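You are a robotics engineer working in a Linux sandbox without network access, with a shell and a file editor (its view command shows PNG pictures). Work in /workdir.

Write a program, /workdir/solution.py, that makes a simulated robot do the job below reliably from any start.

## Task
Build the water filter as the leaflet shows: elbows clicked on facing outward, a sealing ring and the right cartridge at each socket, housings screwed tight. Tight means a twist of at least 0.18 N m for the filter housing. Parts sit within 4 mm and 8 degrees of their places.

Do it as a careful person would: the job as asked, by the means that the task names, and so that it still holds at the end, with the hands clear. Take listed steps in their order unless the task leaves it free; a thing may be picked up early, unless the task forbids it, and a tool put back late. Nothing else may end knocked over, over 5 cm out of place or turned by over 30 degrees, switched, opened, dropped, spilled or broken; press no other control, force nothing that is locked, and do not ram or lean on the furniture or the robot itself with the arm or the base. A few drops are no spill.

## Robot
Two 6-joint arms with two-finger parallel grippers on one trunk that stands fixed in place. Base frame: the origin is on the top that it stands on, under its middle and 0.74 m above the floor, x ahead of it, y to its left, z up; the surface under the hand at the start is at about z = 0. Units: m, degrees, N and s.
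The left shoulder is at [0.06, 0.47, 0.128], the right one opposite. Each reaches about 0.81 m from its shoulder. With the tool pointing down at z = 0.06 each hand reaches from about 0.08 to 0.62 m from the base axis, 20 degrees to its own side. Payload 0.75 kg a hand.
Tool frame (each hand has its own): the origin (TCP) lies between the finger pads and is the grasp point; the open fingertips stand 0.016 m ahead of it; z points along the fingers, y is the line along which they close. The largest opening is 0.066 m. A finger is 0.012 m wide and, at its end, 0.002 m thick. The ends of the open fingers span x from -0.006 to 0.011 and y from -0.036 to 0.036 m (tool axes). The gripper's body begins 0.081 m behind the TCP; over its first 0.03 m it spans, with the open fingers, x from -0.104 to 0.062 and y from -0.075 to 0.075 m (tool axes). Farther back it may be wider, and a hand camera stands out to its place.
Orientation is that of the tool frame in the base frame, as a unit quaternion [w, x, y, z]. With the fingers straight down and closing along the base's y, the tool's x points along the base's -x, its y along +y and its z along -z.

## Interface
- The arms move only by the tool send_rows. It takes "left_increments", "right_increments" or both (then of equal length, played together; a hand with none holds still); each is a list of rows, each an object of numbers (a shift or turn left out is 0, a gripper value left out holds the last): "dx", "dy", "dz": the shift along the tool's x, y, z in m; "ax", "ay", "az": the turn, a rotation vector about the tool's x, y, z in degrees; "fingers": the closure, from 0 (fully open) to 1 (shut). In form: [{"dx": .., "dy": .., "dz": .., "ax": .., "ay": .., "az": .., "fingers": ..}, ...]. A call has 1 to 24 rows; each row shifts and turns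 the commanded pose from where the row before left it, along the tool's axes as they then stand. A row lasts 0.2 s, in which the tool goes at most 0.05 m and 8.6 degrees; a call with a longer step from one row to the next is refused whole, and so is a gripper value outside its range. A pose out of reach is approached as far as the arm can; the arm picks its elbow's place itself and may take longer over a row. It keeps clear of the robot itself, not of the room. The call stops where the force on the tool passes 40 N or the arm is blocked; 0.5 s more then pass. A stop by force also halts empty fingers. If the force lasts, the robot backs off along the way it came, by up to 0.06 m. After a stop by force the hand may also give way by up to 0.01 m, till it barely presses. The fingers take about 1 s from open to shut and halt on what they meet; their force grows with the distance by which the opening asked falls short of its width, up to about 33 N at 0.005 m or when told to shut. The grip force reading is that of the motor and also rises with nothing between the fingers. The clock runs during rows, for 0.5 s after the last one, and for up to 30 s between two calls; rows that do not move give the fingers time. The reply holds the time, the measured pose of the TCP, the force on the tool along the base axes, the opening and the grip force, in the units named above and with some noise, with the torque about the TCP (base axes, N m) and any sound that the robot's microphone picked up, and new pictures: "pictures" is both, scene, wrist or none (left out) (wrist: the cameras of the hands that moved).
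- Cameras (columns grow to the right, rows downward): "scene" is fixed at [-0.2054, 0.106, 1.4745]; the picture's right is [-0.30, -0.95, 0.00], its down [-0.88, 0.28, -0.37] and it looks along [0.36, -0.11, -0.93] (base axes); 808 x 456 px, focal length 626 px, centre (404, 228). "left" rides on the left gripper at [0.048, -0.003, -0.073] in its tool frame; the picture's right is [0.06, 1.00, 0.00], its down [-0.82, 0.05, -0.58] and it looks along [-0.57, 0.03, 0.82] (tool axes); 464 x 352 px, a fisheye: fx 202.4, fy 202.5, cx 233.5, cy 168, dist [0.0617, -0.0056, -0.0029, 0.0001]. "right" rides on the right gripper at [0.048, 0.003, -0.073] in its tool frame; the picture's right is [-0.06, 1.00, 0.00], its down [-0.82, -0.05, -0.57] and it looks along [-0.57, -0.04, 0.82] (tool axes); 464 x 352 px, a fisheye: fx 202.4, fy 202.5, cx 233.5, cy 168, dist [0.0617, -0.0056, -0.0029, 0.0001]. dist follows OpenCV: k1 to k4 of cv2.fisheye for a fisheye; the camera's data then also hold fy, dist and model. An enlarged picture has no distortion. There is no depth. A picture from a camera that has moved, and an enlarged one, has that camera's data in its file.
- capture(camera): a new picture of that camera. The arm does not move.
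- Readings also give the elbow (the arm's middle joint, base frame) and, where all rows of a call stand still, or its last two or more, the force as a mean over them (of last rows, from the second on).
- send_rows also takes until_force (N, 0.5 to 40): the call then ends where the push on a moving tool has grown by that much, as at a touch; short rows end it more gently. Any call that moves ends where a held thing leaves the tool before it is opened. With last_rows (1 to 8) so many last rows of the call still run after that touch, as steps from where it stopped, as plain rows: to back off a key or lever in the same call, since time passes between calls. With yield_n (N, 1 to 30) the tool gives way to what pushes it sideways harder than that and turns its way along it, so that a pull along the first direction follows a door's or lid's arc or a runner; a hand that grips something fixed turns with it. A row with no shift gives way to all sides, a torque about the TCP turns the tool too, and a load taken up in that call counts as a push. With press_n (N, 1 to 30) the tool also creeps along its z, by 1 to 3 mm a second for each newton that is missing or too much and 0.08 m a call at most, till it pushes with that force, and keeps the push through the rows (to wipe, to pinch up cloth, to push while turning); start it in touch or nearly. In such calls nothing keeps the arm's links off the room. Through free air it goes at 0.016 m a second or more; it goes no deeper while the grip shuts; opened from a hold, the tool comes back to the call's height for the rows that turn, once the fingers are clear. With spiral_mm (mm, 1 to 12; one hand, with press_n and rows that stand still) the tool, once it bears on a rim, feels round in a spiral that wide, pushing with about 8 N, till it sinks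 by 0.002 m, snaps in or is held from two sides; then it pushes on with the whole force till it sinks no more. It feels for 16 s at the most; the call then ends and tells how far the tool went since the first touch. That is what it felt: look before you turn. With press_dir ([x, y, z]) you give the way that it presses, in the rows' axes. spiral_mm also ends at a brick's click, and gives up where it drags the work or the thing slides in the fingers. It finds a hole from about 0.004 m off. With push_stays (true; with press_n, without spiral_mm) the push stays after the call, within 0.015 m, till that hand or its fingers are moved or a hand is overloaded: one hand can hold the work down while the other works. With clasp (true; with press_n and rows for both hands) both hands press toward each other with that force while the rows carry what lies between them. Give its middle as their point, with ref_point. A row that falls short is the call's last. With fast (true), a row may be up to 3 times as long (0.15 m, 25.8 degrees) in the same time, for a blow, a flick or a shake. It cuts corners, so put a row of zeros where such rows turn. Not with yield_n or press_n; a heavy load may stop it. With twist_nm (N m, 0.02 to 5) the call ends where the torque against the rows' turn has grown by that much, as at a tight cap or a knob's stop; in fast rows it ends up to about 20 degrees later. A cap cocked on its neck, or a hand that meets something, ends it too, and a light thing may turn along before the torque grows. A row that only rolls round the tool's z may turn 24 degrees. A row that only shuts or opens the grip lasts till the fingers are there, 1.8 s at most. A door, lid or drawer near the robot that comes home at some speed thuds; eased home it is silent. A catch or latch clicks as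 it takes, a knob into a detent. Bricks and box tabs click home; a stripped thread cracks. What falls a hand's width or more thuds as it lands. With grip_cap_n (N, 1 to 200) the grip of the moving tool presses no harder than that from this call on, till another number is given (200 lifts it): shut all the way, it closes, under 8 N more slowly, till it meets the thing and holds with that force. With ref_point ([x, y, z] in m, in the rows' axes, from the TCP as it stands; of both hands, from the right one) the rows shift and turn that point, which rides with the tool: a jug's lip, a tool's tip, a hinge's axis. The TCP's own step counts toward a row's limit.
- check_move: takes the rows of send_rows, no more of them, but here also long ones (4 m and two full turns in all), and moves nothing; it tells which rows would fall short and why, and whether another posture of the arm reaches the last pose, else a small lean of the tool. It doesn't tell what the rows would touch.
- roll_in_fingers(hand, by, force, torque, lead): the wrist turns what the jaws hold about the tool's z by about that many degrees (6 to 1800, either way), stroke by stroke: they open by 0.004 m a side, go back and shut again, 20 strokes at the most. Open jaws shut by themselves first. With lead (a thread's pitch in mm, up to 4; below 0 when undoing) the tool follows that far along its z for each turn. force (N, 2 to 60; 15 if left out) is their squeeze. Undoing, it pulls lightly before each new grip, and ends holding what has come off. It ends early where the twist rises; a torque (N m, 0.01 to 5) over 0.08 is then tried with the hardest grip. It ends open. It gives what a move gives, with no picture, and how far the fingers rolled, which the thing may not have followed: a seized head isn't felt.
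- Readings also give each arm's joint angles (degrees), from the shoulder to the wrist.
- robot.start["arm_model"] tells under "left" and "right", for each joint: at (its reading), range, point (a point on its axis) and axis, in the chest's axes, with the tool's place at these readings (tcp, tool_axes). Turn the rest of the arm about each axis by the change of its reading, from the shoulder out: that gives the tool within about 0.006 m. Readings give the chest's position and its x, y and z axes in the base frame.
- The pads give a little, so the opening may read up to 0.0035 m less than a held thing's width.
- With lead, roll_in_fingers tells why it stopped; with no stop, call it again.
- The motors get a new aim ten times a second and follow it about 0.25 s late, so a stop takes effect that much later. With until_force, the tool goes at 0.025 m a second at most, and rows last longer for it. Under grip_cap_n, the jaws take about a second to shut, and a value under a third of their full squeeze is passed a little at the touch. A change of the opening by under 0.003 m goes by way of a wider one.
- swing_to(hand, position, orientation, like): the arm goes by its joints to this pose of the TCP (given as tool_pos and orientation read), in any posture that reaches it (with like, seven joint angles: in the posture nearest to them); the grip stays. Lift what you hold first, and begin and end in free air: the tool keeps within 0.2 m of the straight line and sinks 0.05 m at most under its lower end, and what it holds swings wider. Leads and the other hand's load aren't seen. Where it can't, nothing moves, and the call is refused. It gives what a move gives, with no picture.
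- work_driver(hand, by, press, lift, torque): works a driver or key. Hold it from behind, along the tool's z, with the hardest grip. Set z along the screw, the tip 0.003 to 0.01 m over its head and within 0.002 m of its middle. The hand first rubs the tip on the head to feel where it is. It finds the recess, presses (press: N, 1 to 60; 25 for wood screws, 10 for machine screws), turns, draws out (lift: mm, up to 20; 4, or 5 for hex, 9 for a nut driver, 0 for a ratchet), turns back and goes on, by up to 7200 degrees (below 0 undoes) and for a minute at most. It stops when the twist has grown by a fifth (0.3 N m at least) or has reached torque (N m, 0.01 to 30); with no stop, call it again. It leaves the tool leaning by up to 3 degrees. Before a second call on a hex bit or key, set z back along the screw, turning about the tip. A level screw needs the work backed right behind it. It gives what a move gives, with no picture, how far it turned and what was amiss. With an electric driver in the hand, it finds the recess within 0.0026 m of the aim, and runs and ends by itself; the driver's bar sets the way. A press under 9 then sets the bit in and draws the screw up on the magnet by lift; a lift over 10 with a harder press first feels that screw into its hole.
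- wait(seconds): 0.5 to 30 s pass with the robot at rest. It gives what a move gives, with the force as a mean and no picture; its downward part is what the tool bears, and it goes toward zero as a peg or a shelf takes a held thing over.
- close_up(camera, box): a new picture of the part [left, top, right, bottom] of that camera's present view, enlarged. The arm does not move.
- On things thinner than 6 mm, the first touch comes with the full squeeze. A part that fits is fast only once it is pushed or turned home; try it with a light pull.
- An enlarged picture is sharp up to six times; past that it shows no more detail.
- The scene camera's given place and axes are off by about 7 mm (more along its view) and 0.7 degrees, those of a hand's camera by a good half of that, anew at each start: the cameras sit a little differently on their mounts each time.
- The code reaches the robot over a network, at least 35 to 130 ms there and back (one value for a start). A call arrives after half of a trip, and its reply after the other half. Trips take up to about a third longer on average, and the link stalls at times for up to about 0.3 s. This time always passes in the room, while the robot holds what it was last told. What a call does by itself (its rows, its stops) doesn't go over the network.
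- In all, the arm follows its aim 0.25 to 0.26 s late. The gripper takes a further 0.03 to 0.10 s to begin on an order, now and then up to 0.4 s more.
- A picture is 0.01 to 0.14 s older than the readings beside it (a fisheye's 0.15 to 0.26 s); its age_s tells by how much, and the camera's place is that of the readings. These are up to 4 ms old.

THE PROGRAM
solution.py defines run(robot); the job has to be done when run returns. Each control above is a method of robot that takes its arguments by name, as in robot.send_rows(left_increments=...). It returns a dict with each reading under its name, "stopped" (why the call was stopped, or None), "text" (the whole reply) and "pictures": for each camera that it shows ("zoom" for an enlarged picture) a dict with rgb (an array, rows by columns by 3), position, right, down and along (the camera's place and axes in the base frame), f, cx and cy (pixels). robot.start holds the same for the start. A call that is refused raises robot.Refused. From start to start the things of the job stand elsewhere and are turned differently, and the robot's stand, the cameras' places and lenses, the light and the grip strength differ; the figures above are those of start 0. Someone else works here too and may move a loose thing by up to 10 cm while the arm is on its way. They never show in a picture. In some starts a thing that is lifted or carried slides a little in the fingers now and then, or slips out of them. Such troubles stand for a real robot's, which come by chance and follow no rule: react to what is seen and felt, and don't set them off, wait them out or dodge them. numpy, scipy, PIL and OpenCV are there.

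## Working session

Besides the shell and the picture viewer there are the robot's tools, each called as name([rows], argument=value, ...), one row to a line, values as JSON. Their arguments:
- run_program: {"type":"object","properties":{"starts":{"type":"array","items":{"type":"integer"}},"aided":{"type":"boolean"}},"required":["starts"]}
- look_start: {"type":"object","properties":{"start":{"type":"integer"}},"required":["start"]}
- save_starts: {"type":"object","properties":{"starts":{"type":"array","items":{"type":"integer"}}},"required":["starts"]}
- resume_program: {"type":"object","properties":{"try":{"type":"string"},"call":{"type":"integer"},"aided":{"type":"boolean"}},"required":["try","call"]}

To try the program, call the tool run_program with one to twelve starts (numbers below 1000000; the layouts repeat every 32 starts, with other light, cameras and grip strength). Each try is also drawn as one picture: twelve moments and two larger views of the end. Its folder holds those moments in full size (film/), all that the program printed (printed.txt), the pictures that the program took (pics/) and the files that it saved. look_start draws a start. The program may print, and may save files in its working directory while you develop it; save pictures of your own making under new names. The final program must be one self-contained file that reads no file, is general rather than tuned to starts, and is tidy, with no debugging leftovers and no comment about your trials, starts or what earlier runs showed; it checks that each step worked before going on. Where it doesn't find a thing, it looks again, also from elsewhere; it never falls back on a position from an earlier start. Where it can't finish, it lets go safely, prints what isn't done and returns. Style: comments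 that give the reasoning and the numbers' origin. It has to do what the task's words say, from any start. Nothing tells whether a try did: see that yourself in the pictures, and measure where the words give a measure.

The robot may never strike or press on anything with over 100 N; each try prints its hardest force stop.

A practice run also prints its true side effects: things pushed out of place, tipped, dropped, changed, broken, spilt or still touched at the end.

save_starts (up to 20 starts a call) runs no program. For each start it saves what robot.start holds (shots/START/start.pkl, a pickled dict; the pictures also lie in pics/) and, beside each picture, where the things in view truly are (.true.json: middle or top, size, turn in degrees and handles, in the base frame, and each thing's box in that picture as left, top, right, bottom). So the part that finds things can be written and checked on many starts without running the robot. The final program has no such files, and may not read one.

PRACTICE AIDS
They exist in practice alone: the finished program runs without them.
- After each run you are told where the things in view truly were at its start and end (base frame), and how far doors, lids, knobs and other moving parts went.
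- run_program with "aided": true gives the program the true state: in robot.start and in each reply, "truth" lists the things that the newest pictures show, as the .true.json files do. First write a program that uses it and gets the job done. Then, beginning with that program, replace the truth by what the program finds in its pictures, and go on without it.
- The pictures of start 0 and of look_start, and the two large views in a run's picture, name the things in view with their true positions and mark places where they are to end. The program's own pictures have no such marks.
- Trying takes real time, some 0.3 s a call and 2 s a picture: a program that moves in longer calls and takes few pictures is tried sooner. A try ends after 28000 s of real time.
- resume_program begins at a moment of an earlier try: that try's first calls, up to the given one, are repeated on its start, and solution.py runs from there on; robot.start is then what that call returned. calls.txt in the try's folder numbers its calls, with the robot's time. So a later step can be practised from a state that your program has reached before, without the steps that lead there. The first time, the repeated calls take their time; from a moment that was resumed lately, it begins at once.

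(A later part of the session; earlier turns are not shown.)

```bash
cd /workdir; cat src/60_find.py src/70_bench.py
```

```text
# ---------------------------------------------------------------------------
# Finding things anywhere on the table.
# ---------------------------------------------------------------------------

COLOURS = ("red", "green", "blue", "black", "white")


def ramp(values, low, high):
    return np.clip((values - low) / (high - low), 0, 1)


def colour_shares(log, usual):
    """How much each pixel has of each of the COLOURS, against the picture's usual colour.

    Against that, rings read about 0.7 in red, elbows 0.4 in green or 0.9 in blue, and carbon 1.3 darker."""
    r, g, b = np.moveaxis(log - usual, -1, 0)
    red, green, blue = ramp(r - g, 0.2, 0.45), ramp(g - (r + b) / 2, 0.12, 0.3), ramp(b - r, 0.4, 0.65)
    plain = 1 - np.maximum(red, np.maximum(green, blue))
    light = (r + g + b) / 3
    return np.stack([red, green, blue, plain * ramp(-light, 0.75, 1.1), plain * ramp(light, -0.3, 0.1)], -1)


class Evidence:
    """What some views together show at each point over the table: level edges and colours.

    Each view is spread along its rays. What truly is at a point adds up over the views, and the rest blurs."""

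    STEP, TOP = 0.004, 0.144

    def __init__(self, views):
        self.origin = np.array([TABLE_X[0], TABLE_Y[0], 0.0])
        nx, ny, nz = np.ceil((np.array([TABLE_X[1], TABLE_Y[1], self.TOP]) - self.origin) / self.STEP).astype(int)
        sums = np.zeros((nz, nx, ny, 3 + len(COLOURS)), np.float32)
        for view in views:
            plan, corner, cell = self.plan(view)
            for k in range(nz):
                # A higher level shows the same rays, drawn together toward the camera.
                scale = view.eye[2] / (view.eye[2] - k * self.STEP)
                x, y = (view.eye[:2] + scale * (self.origin - view.eye)[:2] - corner) / cell
                size = scale * self.STEP / cell
                sums[k] += cv2.warpAffine(plan, np.array([[size, 0, y], [0, size, x]]), (ny, nx),
                                          flags=cv2.INTER_LINEAR | cv2.WARP_INVERSE_MAP)
        # A point that only one view shows, and that at a slant, counts for little.
        self.channels = np.ascontiguousarray(np.moveaxis(sums[..., 1:] / (sums[..., :1] + 0.4), -1, 0))

    @staticmethod
    def plan(view, cell=0.002):
        """The view laid flat on the table: weight, then edge direction and colours times that weight."""
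        span = np.arange(-1.5 * view.eye[2], 1.5 * view.eye[2], cell)
        places = np.stack(np.meshgrid(view.eye[0] + span, view.eye[1] + span, [0.0], indexing="ij"), -1)[:, :, 0]
        pixels = view.pixels(places)
        shown = cv2.erode(view.shows(pixels).astype(np.uint8), np.ones((5, 5)))
        weight = shown * ramp(-unit(places - view.eye)[..., 2], 0.55, 0.9)
        log = view.sample(view.blurred(0.7), pixels)
        along_x, along_y = np.gradient(cv2.GaussianBlur(log, (0, 0), 1.3), axis=(0, 1))
        # Squaring the gradient as a complex number makes a step count the same whichever side is lighter.
        edge = ((along_x + 1j * along_y) ** 2).mean(-1)
        edge /= np.abs(edge) + 0.015 ** 2
        usual = np.median(log[weight > 0.5], 0)
        layers = np.dstack([np.ones_like(weight), edge.real, edge.imag, colour_shares(log, usual)])
        return (layers * weight[..., None]).astype(np.float32), places[0, 0, :2], cell

    def clear(self, blocks, margin=0.005):
        """Forgets what shows at things that are already known."""
        for block in blocks:
            reach = block.reach + margin
            low = np.maximum((block.centre - reach - self.origin) / self.STEP, 0).astype(int)
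            high = np.maximum((block.centre + reach - self.origin) / self.STEP + 2, 0).astype(int)
            part = self.channels[:, low[2]:high[2], low[0]:high[0], low[1]:high[1]]
            cells = np.moveaxis(np.indices(part.shape[1:])[[1, 2, 0]], 0, -1) + low
            part[:, block.distance(self.origin + self.STEP * cells) < margin] = 0

    def summed(self, channel, points, weights):
        """For each place on the table, the weighted mean of a channel at these points from there."""
        _, nx, ny = self.channels[channel].shape
        # In the flattened volume a step in space is one fixed step, which makes this quick.
        flat, total = self.channels[channel].ravel(), np.zeros(nx * ny, np.float32)
        for first, weight in zip(np.rint(points / self.STEP).astype(int) @ [ny, 1, nx * ny], weights):
            if 0 <= first <= len(flat) - len(total):
                total = cv2.scaleAdd(flat[first:first + len(total)], float(weight), total, total)
        return total.reshape(nx, ny) / len(points)

    def score(self, shape, T, colour, core):
        """How well each place on the table suits a shape that rests there as in T."""
        points, directions, _ = shape(apply(inv(T), 0.6 * Z)).arrays()
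        pick = np.linspace(0, len(points) - 1, min(len(points), 60)).astype(int)
        points, directions = apply(T, points[pick]), directions[pick] @ T[:3, :3].T
        across = -(directions[:, 0] + 1j * directions[:, 1]) ** 2
        edges = self.summed(0, points, across.real) + self.summed(1, points, across.imag)
        if colour is None:
            return edges
        share = self.summed(2 + COLOURS.index(colour), apply(T, core), np.ones(len(core)))
        # Sheen on the table looks white too, so that white things are told mainly by their edges.
        return edges * ramp(share, 0, 0.4) if colour == "white" else share * (0.5 + edges)

    def proposals(self, shape, rests, places, poses, colour=None, core=None):
        """For each of the likeliest places, its likeliest poses."""
        scores = np.array([self.score(shape, T, colour, core) for T in rests])
        best, result = scores.max(0), []
        peaks = np.argwhere((best >= cv2.dilate(best, np.ones((9, 9)))) & (best > max(0.1, 0.2 * best.max())))
        for peak in peaks[np.argsort(-best[tuple(peaks.T)])[:places]]:
            low = np.maximum(peak - 4, 0)
            window = scores[:, low[0]:peak[0] + 5, low[1]:peak[1] + 5]
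            result.append([])
            for k in np.argsort(-window.max((1, 2)))[:poses]:
                cell = low + np.unravel_index(window[k].argmax(), window[k].shape)
                result[-1].append(shifted(rests[k], self.origin + self.STEP * np.r_[cell, 0]))
        return result


def headings(*degrees):
    return [pose(axes=rz(yaw)) for yaw in range(*degrees)]


def showing(views, point, count):
    """The nearest views that show a point."""
    views = [view for view in views if view.shows(view.pixels(point[None]))[0] and not view.screened(point[None])[0]]
    return sorted(views, key=lambda view: np.linalg.norm(view.eye - point))[:count]


def part_spread(part, shift, degrees):
    """Covariance of a part's pose about its middle."""
    return part.unspun(spread_about(np.eye(4), spread(shift, degrees), pose(part.centroid)))


def colour_match(views, part, T):
    """How much the part's core would show its colour in these views."""
    shares = []
    for view in views:
        pixels = view.pixels(apply(T, part.core()))
        usual = np.median(view.log[view.free][::20], 0)
        shares += list(colour_shares(view.sample(view.log, pixels), usual)[view.shows(pixels), COLOURS.index(part.colour)])
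    return np.mean(shares) if shares else 0.0


def agreement(views, shape, T, reaches=(3, 2)):
    """The support for a pose when each view may be off by what the calibration leaves over."""
    fits = [fit([view], shape, T, spread(0.0015, 0.7), reaches=reaches) for view in views]
    return sum(each.count for each in fits) / max(sum(each.visible for each in fits), 1)


def best_fit(views, part, starts, reaches=(4, 3)):
    """The best fit of a part to several views, from any of these starting poses."""
    loose = part_spread(part, 0.005, 10)
    rough = sorted((fit(views, part.outline, T, loose, reaches=reaches) for T in starts), key=lambda each: -each.support)
    fits = [fit(views, part.outline, each.pose, loose, reaches=(3, 2, 2)) for each in rough[:5]
            if each.support > rough[0].support - 0.12]
    for each in fits:
        each.support = agreement(views, part.outline, each.pose, (*reaches[1:], 2))
    return max(fits, key=lambda each: each.support)


def sought(evidence, views, part, count, last_seen):
    """The poses of up to so many parts like this one. They are sought first where they were last seen."""
    places, fits = 14 if part.colour == "white" else 3 + count, []
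    proposals = evidence.proposals(part.sketch, part.rests(), places, 4, part.colour, part.core())
    for starts in [[T] for T in last_seen if T is not None] + proposals:
        near = showing(views, apply(starts[0], part.centroid), 5)
        if len(near) < 2:
            continue
        found = best_fit(near, part, starts)
        if found.support > part.least_support and colour_match(near, part, found.pose) > part.least_colour:
            fits.append(found)
        if sum(each.support > part.least_support + 0.15 for each in apart(fits, part)) >= count:
            break
    return [each.pose for each in apart(fits, part)[:count]]


def apart(fits, part):
    """The fits, best first, without those that share their place with a better one."""
    kept = []
    for found in sorted(fits, key=lambda each: -each.support):
        core = apply(found.pose, np.vstack([part.core(), part.centroid]))
        if all(block.distance(core).min() > 0 for other in kept for block in blocks_at(other.pose, part.cylinders())):
            kept.append(found)
    return kept
# ---------------------------------------------------------------------------
# The workbench: what is known to stand on it, and looking it over.
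# ---------------------------------------------------------------------------

# Poses of the right hand (x, y, z, azimuth, lean, roll) from which each spot of its half
# of the table shows from three sides or more. The left hand uses their mirror images.
LOOKOUTS = np.array([(0.27, -0.42, 0.37, 0, 20, 0), (0.3, -0.3, 0.37, 20, 15, 0), (0.2, -0.18, 0.28, 104, -15, 90),
                     (0.32, -0.12, 0.29, 53, 0, 90), (0.38, -0.24, 0.29, 36, 0, 90), (0.38, -0.4, 0.28, 49, -15, -45),
                     (0.38, -0.54, 0.28, 28, -15, -45), (0.26, -0.48, 0.29, -43, -15, -45)])
# How a thing that stands flat on the table may be off its first guess.
FLAT = spread((0.01, 0.01, 0.001), (0.2, 0.2, 3))


class Bench:
    def __init__(self, robot):
        self.link = Link(robot)
        self.arms = [Arm(self.link, side) for side in SIDES]
        self.calibration = Calibration(self.arms)
        self.base, self.boards, self.leaflet = self.calibration.base, self.calibration.boards, None
        self.elbows = [Elbow("blue elbow", "blue"), Elbow("green elbow", "green")]
        self.rings = [Ring("sealing ring", "red") for _ in SOCKETS]
        self.cartridges = [Cartridge("sediment cartridge", "white"), Cartridge("carbon cartridge", "black"),
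                           Cartridge("membrane cartridge", "blue")]
        self.housings = [Housing("filter housing", "white") for _ in SOCKETS]
        self.parts = self.elbows + self.rings + self.cartridges + self.housings
        self.surveyed = False
        self.random = np.random.default_rng(0)

    def other(self, arm):
        return self.arms[1 - self.arms.index(arm)]

    def placed(self, but=()):
        """(part, pose) of the found parts that are in no hand."""
        held = [arm.holding for arm in self.arms]
        return [(part, part.pose if part.seat is None else self.base.pose @ part.seat) for part in self.parts
                if part.pose is not None and part not in held and part not in but]

    # -- What is in the way.

    def robot_blocks(self):
        """The mast between the arms, and the arms' stands."""
        stands = [Block(pose(arm.shoulder * [1, 1, 0]), 0.105, 0.05) for arm in self.arms]
        return [Block(pose((0, 0, 0.4)), 0.06, 0.4)] + stands

    def board_blocks(self):
        blocks = []
        for T in (board.pose for board in self.boards if board.found):
            blocks.append(Block(T @ pose((0, 0, BOARD[2] / 2)), *BOARD / 2))
            # The ribs run along whichever side of a board has a raised ring.
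            ribs = [Block(T @ side @ pose((RIBS_OUT, 0, 0)), *RIBS_HALF, RIB_TOP) for side in headings(0, 360, 90)]
            for ring, at in self.placed():
                if ring in self.rings and ring.middle[2] > (BOARD[2] + RIB_TOP + ring.height) / 2:
                    nearest = min(ribs, key=lambda block: abs(apply(block.into, at[:3, 3])[0]))
                    if nearest.distance(at[:3, 3]) < 0.02 and nearest not in blocks:
                        blocks.append(nearest)
        return blocks

    def blocks(self, but=()):
        """All that stands on the table."""
        blocks = self.robot_blocks()
        # Until it is found, the leaflet may be anywhere at the back of the table.
        blocks.append(Block(pose((0.65, 0, 0)), 0.17, 0.45, LEAFLET_TOP[2] + 0.01) if self.leaflet is None
                      else leaflet_block(self.leaflet))
        if not self.surveyed:
            return blocks + [Block(pose((0.4, 0, 0)), 0.3, 0.7, TALLEST)]
        blocks += base_blocks(self.base.pose) + self.board_blocks()
        return blocks + [block for part, T in self.placed(but) for block in blocks_at(T, part.cylinders())]

    def screens(self, but=()):
        """All that may hide a thing from a camera."""
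        poses = self.placed(but) + [(arm.holding, arm.load) for arm in self.arms
                                    if arm.holding is not None and arm.holding not in but]
        screens = [block for part, T in poses for block in blocks_at(T, part.opaque())]
        if self.base.found and self.base not in but:
            screens += base_blocks(self.base.pose)
        return screens

    def space(self, arm):
        other = self.other(arm)
        elbow, wrist, tool, _ = links(other.joints, other.origin)
        limbs = [rod(other.origin, elbow, 0.07), rod(elbow, wrist, 0.06), rod(wrist, tool[:3, 3], 0.11)]
        load = None if arm.holding is None else apply(arm.in_hand, arm.holding.skin())
        return Space(arm, self.blocks() + limbs, arm.width, load)

    # -- Getting about.

    def travel(self, arm, tool):
        """Takes the arm to a tool pose through free air."""
        goal = arm.joints_for(tool)
        if not in_range(goal):
            raise Trouble(f"the {arm.side} arm cannot reach there")
        stopped = arm.follow(self.space(arm).route(goal))
        distance, degrees = gap(arm.tool, tool)
        if distance > 0.03 or degrees > 8:
            raise Trouble(f"the {arm.side} arm fell short by {distance:.3f} m ({stopped})")

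    def visit(self, arm, tool):
        """Travels to a pose that is only one of many that would do; whether it got there."""
        try:
            self.travel(arm, tool)
        except Trouble:
            return False
        return True

    def rest(self, arm):
        """Parks the hand high up near its shoulder, clear of the other arm and of the parts."""
        side = np.sign(arm.shoulder[1])
        tool = pose(arm.shoulder * [1, 1, 0] + [0.2, -0.06 * side, 0.3], leaning(-17 * side, 15))
        if np.any(np.greater(gap(arm.tool, tool), (0.03, 20))):
            self.travel(arm, tool)

    def viewpoints(self, arm, target, distances, leans, swings, rolls):
        """Free tool poses that show the target in the upper part of the picture, above the fingers."""
        azimuth, poses = heading(target - arm.origin), []
        sight = unit([-0.2, 0, 1])
        for distance, lean, swing, roll in itertools.product(distances, leans, swings, rolls):
            axes = leaning(azimuth + swing, lean, roll)
            poses.append(pose(target - axes @ (distance * sight + arm.nominal_mount[:3, 3]), axes))
        poses = np.array(poses)
        return poses[self.space(arm).clearance_at(poses) > MARGIN]

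    # -- The base, and the calibration that rests on it.

    def faces_base(self, arm, tool):
        """Whether the hand's picture would take in half of the base."""
        lens = self.link.lenses[arm.side]
        lens.pose = tool @ arm.nominal_mount
        return lens.shows(lens.pixels(apply(self.base.pose, BASE_POINTS))).mean() > 0.5

    def sight_base(self, arm, view, shift=0.0, degrees=0.0):
        """The base's pose as this view shows it, or None. It may have moved by about so much."""
        before = self.calibration.covariance.copy()
        self.base.loosen(shift, degrees)
        seen = self.calibration.sight(arm, view.behind(self.screens([self.base])), self.base)
        if seen is None:
            self.calibration.covariance = before
        return seen

    def spot_base(self, shots, evidence):
        """Seeks the base afresh in pictures, each with the arm as it stood; whether it was found."""
        before = self.base.pose
        for T in itertools.chain(*evidence.proposals(base_outline, headings(0, 360, 3), 3, 2)):
            self.base.guess(T, 0.02, 5)
            nearest = sorted(shots, key=lambda shot: gap(shot[0].camera, T)[0])[:6]
            if sum(self.sight_base(arm, arm.view(picture)) is not None for arm, picture in nearest):
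                self.base.found = True
                return True
        self.base.guess(before, 0.002, 1)
        return False

    def find_base(self, arm):
        for target in ((0.27, -0.03, 0), (0.25, 0.1, 0), (0.25, -0.16, 0), (0.4, -0.03, 0), (0.15, -0.03, 0)):
            poses = self.viewpoints(arm, np.array(target), (0.4, 0.35), (10, 20, 30), (0, 20, -20), (0, 30, -30))
            if len(poses) and self.visit(arm, poses[0]):
                picture = arm.picture()
                if self.spot_base([(arm, picture)], Evidence([arm.view(picture)])):
                    return
        raise Trouble("the filter base was not found")

    def calibrate(self, arm):
        """Views the base from postures as unlike each other as may be."""
        for _ in range(3):
            self.calibration.learn_mount(arm, arm.picture())
        for attempt in range(3):
            if attempt or not self.base.found:
                self.find_base(arm)
            poses = self.viewpoints(arm, self.base.pose[:3, 3], (0.29, 0.36), (-15, 0, 15, 30, 45),
                                    (-50, -25, 0, 25, 50), (-90, -45, 0, 45, 90))
            postures, chosen = arm.joints_for(poses) * [1, 1, 1, 1.5, 1.5, 0.5], []
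            for _ in range(7):
                apart = np.linalg.norm(postures[:, None] - postures[chosen or [attempt]], axis=-1).min(1)
                chosen.append(int(apart.argmax()))
            sightings = [self.visit(arm, poses[k]) and self.sight_base(arm, arm.look()) is not None
                         for k in sorted(chosen, key=lambda k: postures[k, 5])]
            if sum(sightings) >= 4:
                return
        raise Trouble(f"the {arm.side} hand's camera could not be calibrated")

    # -- Looking the table over.

    def look_round(self, scatter):
        """Pictures from all lookouts, each with the arm as it stood. With scatter, from somewhat elsewhere."""
        shots = []
        for arm in self.arms:
            side = -np.sign(arm.shoulder[1])
            for lookout in LOOKOUTS * [1, side, 1, side, 1, side]:
                tries = lookout + scatter * self.random.normal(size=(20, 6)) * [0.05, 0.05, 0.01, 15, 10, 30]
                poses = np.array([pose(each[:3], leaning(*each[3:])) for each in tries])
                poses = poses[self.space(arm).clearance_at(poses) > MARGIN]
                if len(poses) and self.visit(arm, poses[0]):
                    shots.append((arm.frozen(), arm.picture()))
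            self.rest(arm)
        return shots

    def find_fixtures(self, shots):
        """Finds the base, the boards and the leaflet. The boards carry the calibration out to the table's sides."""
        views = [arm.view(picture) for arm, picture in shots]
        evidence = Evidence(views)
        nearest = sorted(shots, key=lambda shot: gap(shot[0].camera, self.base.pose)[0])[:6]
        self.base.loosen(0.001, 0.3)
        if not sum(self.sight_base(arm, arm.view(picture)) is not None for arm, picture in nearest):
            self.spot_base(shots, evidence)
        evidence.clear(base_blocks(self.base.pose))
        fits = [fit(showing(views, T[:3, 3], 8) or views, board_outline, T, FLAT, reaches=(5, 3, 2, 2))
                for T, in evidence.proposals(board_outline, headings(0, 90, 2), 4, 1)]
        for board, found in zip(self.boards, sorted(fits, key=lambda each: -each.support)):
            board.guess(found.pose, 0.01, 2)
            near = [shot for shot in shots if gap(shot[0].camera, found.pose)[0] < 0.47]
            sightings = [self.calibration.sight(arm, arm.view(picture), board) is not None for arm, picture in near]
            board.found = any(sightings) or found.support > 0.55
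        evidence.clear(self.board_blocks(), 0.012)
        # The leaflet faces the robot, more or less.
        fits = [fit(showing(views, T[:3, 3], 8) or views, leaflet_outline, T, FLAT, reaches=(8, 5, 3, 2))
                for T, in evidence.proposals(leaflet_outline, headings(-120, -60, 1), 8, 1)]
        found = max(fits, key=lambda each: each.support, default=None)
        if found is not None and found.support > 0.55:
            self.leaflet = found.pose

    def find_parts(self, shots, last_seen):
        """Finds all parts that are not yet fitted, those that are easiest to tell first."""
        for part in self.parts:
            if part.seat is None:
                part.pose = None
        views, base = [arm.view(picture) for arm, picture in shots], self.base.pose
        evidence = Evidence(views)
        evidence.clear(self.robot_blocks() + [Block(pose(arm.shoulder), 0.1, 0.1) for arm in self.arms], 0.015)
        evidence.clear([block for part, T in self.placed() for block in blocks_at(T, part.cylinders())], 0.003)
        evidence.clear([] if self.leaflet is None else [leaflet_block(self.leaflet)], 0)
        labels = [Block(base @ pose((c[0], LABEL_Y, SLAB[2])), *LABEL_HALF, 0.004) for c in SOCKETS]
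        white, black, blue = self.cartridges
        for group, known in ((self.rings, []), (self.elbows[1:], []), ([blue], labels), (self.elbows[:1], []),
                             ([black], base_blocks(base)), (self.housings, []), ([white], [])):
            evidence.clear(known)
            missing = [part for part in group if part.pose is None]
            if missing:
                screens = self.screens()
                poses = sought(evidence, [view.behind(screens) for view in views], missing[0], len(missing),
                               [last_seen[part] for part in missing])
                for part, T in zip(missing, poses):
                    part.pose = T
                    evidence.clear(blocks_at(T, part.cylinders()))

    def survey(self):
        """Looks the whole table over, and again from elsewhere while something is missing."""
        for arm in self.arms:
            self.rest(arm)
        again, self.surveyed, shots = self.surveyed, False, []
        last_seen = {part: part.pose for part in self.parts}
        for scatter in (again, True, True):
            shots += self.look_round(scatter)
            self.find_fixtures(shots)
            self.find_parts(shots, last_seen)
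            if self.leaflet is not None and all(part.pose is not None for part in self.parts):
                break
        self.surveyed = True
```

```bash
cd /workdir; cat src/75_plan.py src/80_handle.py
```

```text
# ---------------------------------------------------------------------------
# Choosing arm and grip, and where to stand a part in between.
# ---------------------------------------------------------------------------

# The hand comes to a part, and leaves it, along the fingers from this far back.
STAND_OFF = 0.055
# A part is lifted this far before it is carried, which takes it off any peg or stem.
LIFT = 0.04


def usable(part, grips):
    """The grips that keep the body of the hand off the part."""
    blocks = blocks_at(np.eye(4), part.cylinders())
    return np.array([T for T in grips
                     if all((block.distance(apply(T, HAND_BALLS[:, :3])) > HAND_BALLS[:, 3]).all() for block in blocks)])


class Move:
    """Taking a part at rest with a grip, to set it down at stage or, if that is None, to fit it."""

    def __init__(self, cost, arm=None, rest=None, grip_pose=None, stage=None):
        self.cost, self.arm, self.rest, self.grip, self.stage = cost, arm, rest, grip_pose, stage


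class Planner:
    # Taking and putting each have a merit of 2 at best, so that a perfect move costs 1.5.
    MOVE_COST = 5.5

    def __init__(self, bench):
        self.bench = bench

    def merits(self, arm, part, rests, grips, lift, least_gap=0.0002):
        """How well each grip (columns) suits the part at each resting pose (rows); -inf where it won't do.

        The hand must get there and away with open fingers, and be able to rise by lift."""
        tools = (rests[:, None] @ grips).reshape(-1, 4, 4)
        space = Space(arm, self.bench.blocks([part]), part.opening)
        lean, slant = np.degrees(np.arccos(np.clip(-tools[:, 2, 2], -1, 1))), np.degrees(np.arcsin(np.clip(tools[:, 2, 1], -1, 1)))
        # The tool's x points up where the camera is above the hand; below it, it sees more of the work.
        merit = -(lean / 50) ** 2 - (slant / 18) ** 2 - np.clip(tools[:, 2, 0], 0, 1)
        alive = np.flatnonzero((lean < 85) & (np.abs(slant) < 38))
        worst, home = np.full(len(tools), np.inf), arm.joints_for(tools)
        for back, up in ((0, 0), (0, lift), (STAND_OFF, 0), (0.02, 0), (0, lift / 2)):
            q = arm.joints_for(pose((0, 0, up)) @ backed(tools[alive], back))
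            gaps = np.where(np.abs(q - home[alive]).max(1) < 60, space.clearance(q), -1)
            slack = np.minimum(q - LOWEST, HIGHEST - q).min(1)
            worst[alive] = np.minimum(worst[alive], np.minimum(gaps / 0.012, 1) + np.minimum(slack / 15, 1))
            alive = alive[gaps > least_gap]
        result = np.full(len(tools), -np.inf)
        result[alive] = merit[alive] + worst[alive]
        return result.reshape(len(rests), len(grips))

    def table(self, part, T, grips, lift=LIFT):
        """Merits by arm, by likeness of the pose, and by grip."""
        return np.array([self.merits(arm, part, part.likenesses(T), grips, lift) for arm in self.bench.arms])

    def free_spots(self, part, room, count):
        """Places on the bare table with this much room round them, spread out and near the part's way."""
        bench = self.bench
        places = grid((0.08, 0.62, 19), (-0.55, 0.45, 34), (0.006, 0.006, 1))
        free = np.min([block.distance(places + z * Z) for block in bench.blocks([part]) for z in (0, 0.06)], 0)
        reach = np.min([np.abs(np.linalg.norm(places - arm.shoulder, axis=1) - 0.4) for arm in bench.arms], 0)
        detour = segment_distance(places, part.middle, bench.base.pose[:3, 3])
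        merit, spots = np.where(free > room, np.minimum(free - room, 0.07) - 0.3 * reach - 0.1 * detour, -np.inf), []
        while len(spots) < count and merit.max() > -np.inf:
            spots.append(places[merit.argmax()] * [1, 1, 0])
            merit[np.linalg.norm(places - spots[-1], axis=1) < 0.09] = -np.inf
        return spots

    def stages(self, part, lying):
        """Poses in which the part may be set down on the table."""
        if lying:
            attitudes = [rz(yaw) @ tipped for yaw in range(0, 360, 45) for tipped in part.lying]
            spots = self.free_spots(part, part.height / 2 + 0.035, 3)
        else:
            attitudes = [rz(yaw) for yaw in (range(0, 360, 45) if len(part.spins) == 1 else [0])]
            spots = self.free_spots(part, part.radius + 0.03, 8 if len(attitudes) == 1 else 4)
        return [shifted(part.resting(axes), spot) for spot in spots for axes in attitudes]

    def fitting_merits(self, part, seat, grips):
        """The merits at the seat. A tall part's foot only shows if the camera is well off its axis."""
        cameras = grips @ self.bench.arms[0].nominal_mount[:, 3]
        blind = 3 * ramp(-np.hypot(cameras[:, 0], cameras[:, 1]), -0.045, -0.025) * (part.height > 0.05)
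        goal = shifted(self.bench.base.pose @ seat, part.drop * Z)
        return self.table(part, goal, grips, part.clears + 0.012) - blind

    def plan(self, part, seat, direct_only=False):
        """The first move of the cheapest way to get the part to its seat."""
        move = self.plan_with(usable(part, part.grips()), part, seat, direct_only)
        if move.arm is None and not direct_only:
            move = self.plan_with(usable(part, part.grips() + part.makeshift_grips()), part, seat, False)
        return move

    def plan_with(self, grips, part, seat, direct_only):
        start = part.grounded()
        taking = self.table(part, start, grips)
        if taking.max() == -np.inf:
            return Move(np.inf)
        stages, tables = [None, None], [taking.max(1), self.fitting_merits(part, seat, grips).max(1)]
        # More ways of setting it down are tried only while the best way so far is a poor one.
        for lying, good_enough in ((None, 3.7), (False, 8), (True, 0)):
            if lying is not None:
                more = self.stages(part, lying)
                stages += more
                tables += [self.table(part, shifted(T, part.drop * Z), grips).max(1) for T in more]
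            flat = np.array(tables).reshape(len(tables), -1)
            costs = self.MOVE_COST - np.array([(row + flat).max(1) for row in flat])
            path = shortest_path(costs)
            cost = np.inf if path is None else costs[path[:-1], path[1:]].sum()
            if direct_only or cost < good_enough:
                break
        if path is None:
            return Move(cost)
        k, g = np.unravel_index((tables[0] + tables[path[1]]).argmax(), tables[0].shape)
        rest = part.likenesses(start)[taking[k, :, g].argmax()]
        return Move(cost, self.bench.arms[k], rest, grips[g], stages[path[1]])

    def best_pose(self, arm, goals, lift):
        """Among poses for the held part and their likenesses, the one that suits the hand best."""
        part, poses = arm.holding, np.vstack([arm.holding.likenesses(T) for T in goals])
        # The grip is never quite the one that was planned, which the hand's model has 3 mm to spare for.
        merits = self.merits(arm, part, pose(part.drop * Z) @ poses, inv(arm.in_hand)[None], lift, -0.003)[:, 0]
        if merits.max() == -np.inf:
            raise Trouble(f"the {part.name} sits badly in the hand")
        return poses[merits.argmax()]
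# ---------------------------------------------------------------------------
# Looking closely at parts, picking them up and putting them down.
# ---------------------------------------------------------------------------

# The share of its outline that a part must show in an enlarged picture.
SEEN = 0.7


class Handling:
    def __init__(self, bench):
        self.bench, self.planner = bench, Planner(bench)

    # -- Looking.

    def close_view(self, arm, part, T, margin):
        return arm.look_closely(apply(T, part.skin()), margin).behind(self.bench.screens([part]))

    def see(self, arm, part, shift):
        """Fits a resting part anew, within about shift of where it was; whether it is there."""
        view = self.close_view(arm, part, part.pose, 0.006 + 2 * shift)
        loose = spread_about(part.pose, spread((shift, shift, 0.003), (2, 2, 4)), pose(part.middle))
        found = fit_near(view, part.outline, part.pose, part.unspun(loose))
        if found.support > SEEN:
            part.pose = found.pose
        return found.support > SEEN

    def see_held(self, arm):
        """Fits the held part's pose in the hand; whether it was found."""
        part, tool = arm.holding, arm.tool
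        if arm.width < 0.008:
            arm.holding = arm.in_hand = None
            raise Trouble(f"the {part.name} has slipped out of the fingers")
        for margin, swings in ((0.01, [0]), (0.04, [0, -15, 15, -30, 30, -50, 50])):
            view, fits = self.close_view(arm, part, tool @ arm.in_hand, margin), []
            for swing in swings:
                # The fingers fix it across their faces, but it may slide along them, swing, and roll between them.
                T = tool @ pose(axes=ry(swing)) @ arm.in_hand
                loose = spread_about(T, spread((0.004, 0.001, 0.004), (1.5, 6, 2)), tool) + spread(0, (0, 0, 8))
                fits.append(fit_near(view, part.outline, T, part.unspun(loose)))
            found = max(fits, key=lambda each: each.support)
            if found.support > SEEN:
                arm.in_hand = inv(tool) @ found.pose
                return True
        return False

    def close_views(self, part):
        """Enlarged pictures of a part from three sides."""
        bench, views = self.bench, []
        for arm in sorted(bench.arms, key=lambda arm: np.linalg.norm(part.middle - arm.shoulder)):
            near = 0.13 + 0.6 * part.height
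            poses = bench.viewpoints(arm, part.middle, (near, near + 0.05, near + 0.11), (-15, 0, 15, 30, 45),
                                     range(-90, 91, 30), (0, 90, -90))
            eyes = (poses @ arm.nominal_mount)[:, :3, 3] - part.middle
            lines = part.middle + np.linspace(0.1, 1, 30)[:, None, None] * eyes
            open_view = np.min([block.distance(lines).min(0) for block in bench.screens([part])], 0) > 0.005
            merit = np.where(open_view, -2 * np.linalg.norm(eyes, axis=1), -np.inf)
            while len(views) < 3 and np.isfinite(merit).any():
                sides = [np.linalg.norm(unit(eyes) - unit(view.eye - part.middle), axis=1) for view in views]
                k = np.argmax(merit + (np.min(sides, 0) if views else 0))
                merit[k] = -np.inf
                bench.rest(bench.other(arm))
                if bench.visit(arm, poses[k]):
                    views.append(self.close_view(arm, part, part.pose, 0.022))
        if not views:
            raise Trouble(f"the {part.name} cannot be looked at")
        return views

    def inspect(self, part):
        """Settles which way round a part lies, which the wide pictures leave in doubt."""
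        views = self.close_views(part)
        # Some 1.2 pixels to the millimetre let the first fits reach far enough.
        views = [view.shrunk(max(1, round(view.focal[0] / np.linalg.norm(view.eye - part.middle) / 1200))) for view in views]
        found = best_fit(views, part, part.alternatives(), reaches=(8, 5, 3))
        if found.support < 0.6 or colour_match(views, part, found.pose) < part.least_colour:
            raise Trouble(f"the {part.name} is not where it was")
        part.pose = found.pose

    def check_surroundings(self, arm, tool):
        """From well back, makes sure that the tall things round a place still stand where they did."""
        bench = self.bench
        poses = np.array([backed(tool, back) for back in (0.16, 0.13, 0.1)])
        poses = poses[bench.space(arm).clearance_at(poses) > 0.01]
        if not len(poses) or not bench.visit(arm, poses[0]):
            return
        view = arm.look()
        for part, T in bench.placed():
            if part.seat is None and part.height > 0.05 and np.linalg.norm(part.middle - tool[:3, 3]) < 0.25:
                found = fit([view.behind(bench.screens([part]))], part.outline, T, part_spread(part, 0.004, 3), reaches=(4, 3, 2))
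                if found.visible > 0.6 * len(part.outline(apply(inv(T), view.eye)).arrays()[0]) and found.support < 0.45:
                    raise Trouble(f"the {part.name} has been moved")

    # -- Taking and leaving.

    def move_in(self, arm, tool, speed=0.05):
        """Goes straight to a pose close to things, and does not push on if something is in the way."""
        if arm.glide(tool, speed) or gap(arm.tool, tool)[0] > 0.007:
            raise Trouble(f"the {arm.side} hand met something")
        arm.settle(tool, across=0.0012, height=0.0015, tries=3)

    def reach(self, arm, part, grip_pose):
        """Brings the open fingers round a part, looking at it twice on the way in."""
        bench = self.bench
        bench.rest(bench.other(arm))
        arm.set_opening(part.opening)
        if part.seat is None:
            self.check_surroundings(arm, part.pose @ grip_pose)
        bench.travel(arm, backed(part.pose @ grip_pose, STAND_OFF))
        arm.retreat = arm.tool
        for shift, back in ((0.005, 0.025), (0.002, 0)):
            if not self.see(arm, part, shift):
                raise Trouble(f"the {part.name} is not where it was")
            self.move_in(arm, backed(part.pose @ grip_pose, back))

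    def squeeze(self, arm, part, grip_pose):
        arm.set_opening(0)
        # The pads give by up to 3.5 mm, and a housing's tube is as much thinner than its collar.
        if not -0.009 < arm.width - part.span(grip_pose) < 0.004:
            raise Trouble(f"the fingers closed to {arm.width:.3f} m on the {part.name}")

    def pick(self, part, move):
        arm, part.pose = move.arm, move.rest
        self.reach(arm, part, move.grip)
        tool = arm.tool
        self.squeeze(arm, part, move.grip)
        in_hand = inv(tool) @ part.pose
        # Closing draws the part to the middle between the fingers.
        arm.holding, arm.in_hand = part, shifted(in_hand, -Y * apply(in_hand, move.grip[:3, 3])[1])
        arm.retreat = shifted(tool, LIFT * Z)
        arm.glide(arm.retreat, 0.06)
        if not self.see_held(arm):
            arm.glide(tool, 0.04)
            self.let_go(arm)
            raise Trouble(f"the {part.name} was not seen in the hand")
        arm.retreat = None

    def withdraw(self, arm, opening):
        """Opens the fingers and draws them straight back."""
        arm.set_opening(opening)
        start, arm.retreat = arm.tool, None
        for back in (0.02, STAND_OFF):
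            arm.glide(backed(start, back), 0.06)

    def let_go(self, arm):
        part = arm.holding
        part.pose = arm.load
        arm.holding = arm.in_hand = None
        self.withdraw(arm, part.opening)

    def set_down(self, arm, stages):
        """Stands or lays the held part on the table, in whichever of these poses suits the hand best."""
        part = arm.holding
        for height in (LIFT, 0.015):
            goal = self.planner.best_pose(arm, stages, LIFT)
            self.bench.travel(arm, shifted(goal, height * Z) @ inv(arm.in_hand))
            self.see_held(arm)
            stages = [goal]
        arm.retreat = arm.tool
        self.move_in(arm, shifted(goal, (part.drop + 0.003) * Z) @ inv(arm.in_hand), 0.03)
        arm.press(2, 6)
        self.let_go(arm)
        part.pose = shifted(goal, (part.pose - goal)[:3, 3] * [1, 1, 0])
        if not self.see(arm, part, 0.005):
            raise Trouble(f"the {part.name} did not stay as it was set down")

    def lay_down(self, arm):
        """Lowers the held part onto whatever is below it: the last resort, where it cannot be set down properly."""
        lowest = apply(arm.load, arm.holding.skin())[:, 2].min()
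        arm.glide(shifted(arm.tool, -lowest * Z), 0.04, until_force=6)
        self.let_go(arm)

    def free_hand(self, arm):
        """After a mishap: draws the hand back, and puts down what it holds."""
        if arm.width < 0.008:
            arm.holding = arm.in_hand = None
        if arm.holding is None:
            arm.set_opening(OPEN if arm.retreat is None else arm.width + 0.014)
        if arm.retreat is not None:
            retreat, arm.retreat = arm.retreat, None
            arm.glide(retreat, 0.05)
        if arm.holding is not None:
            self.set_down(arm, self.planner.stages(arm.holding, False) + self.planner.stages(arm.holding, True))
        arm.set_opening(OPEN)
```

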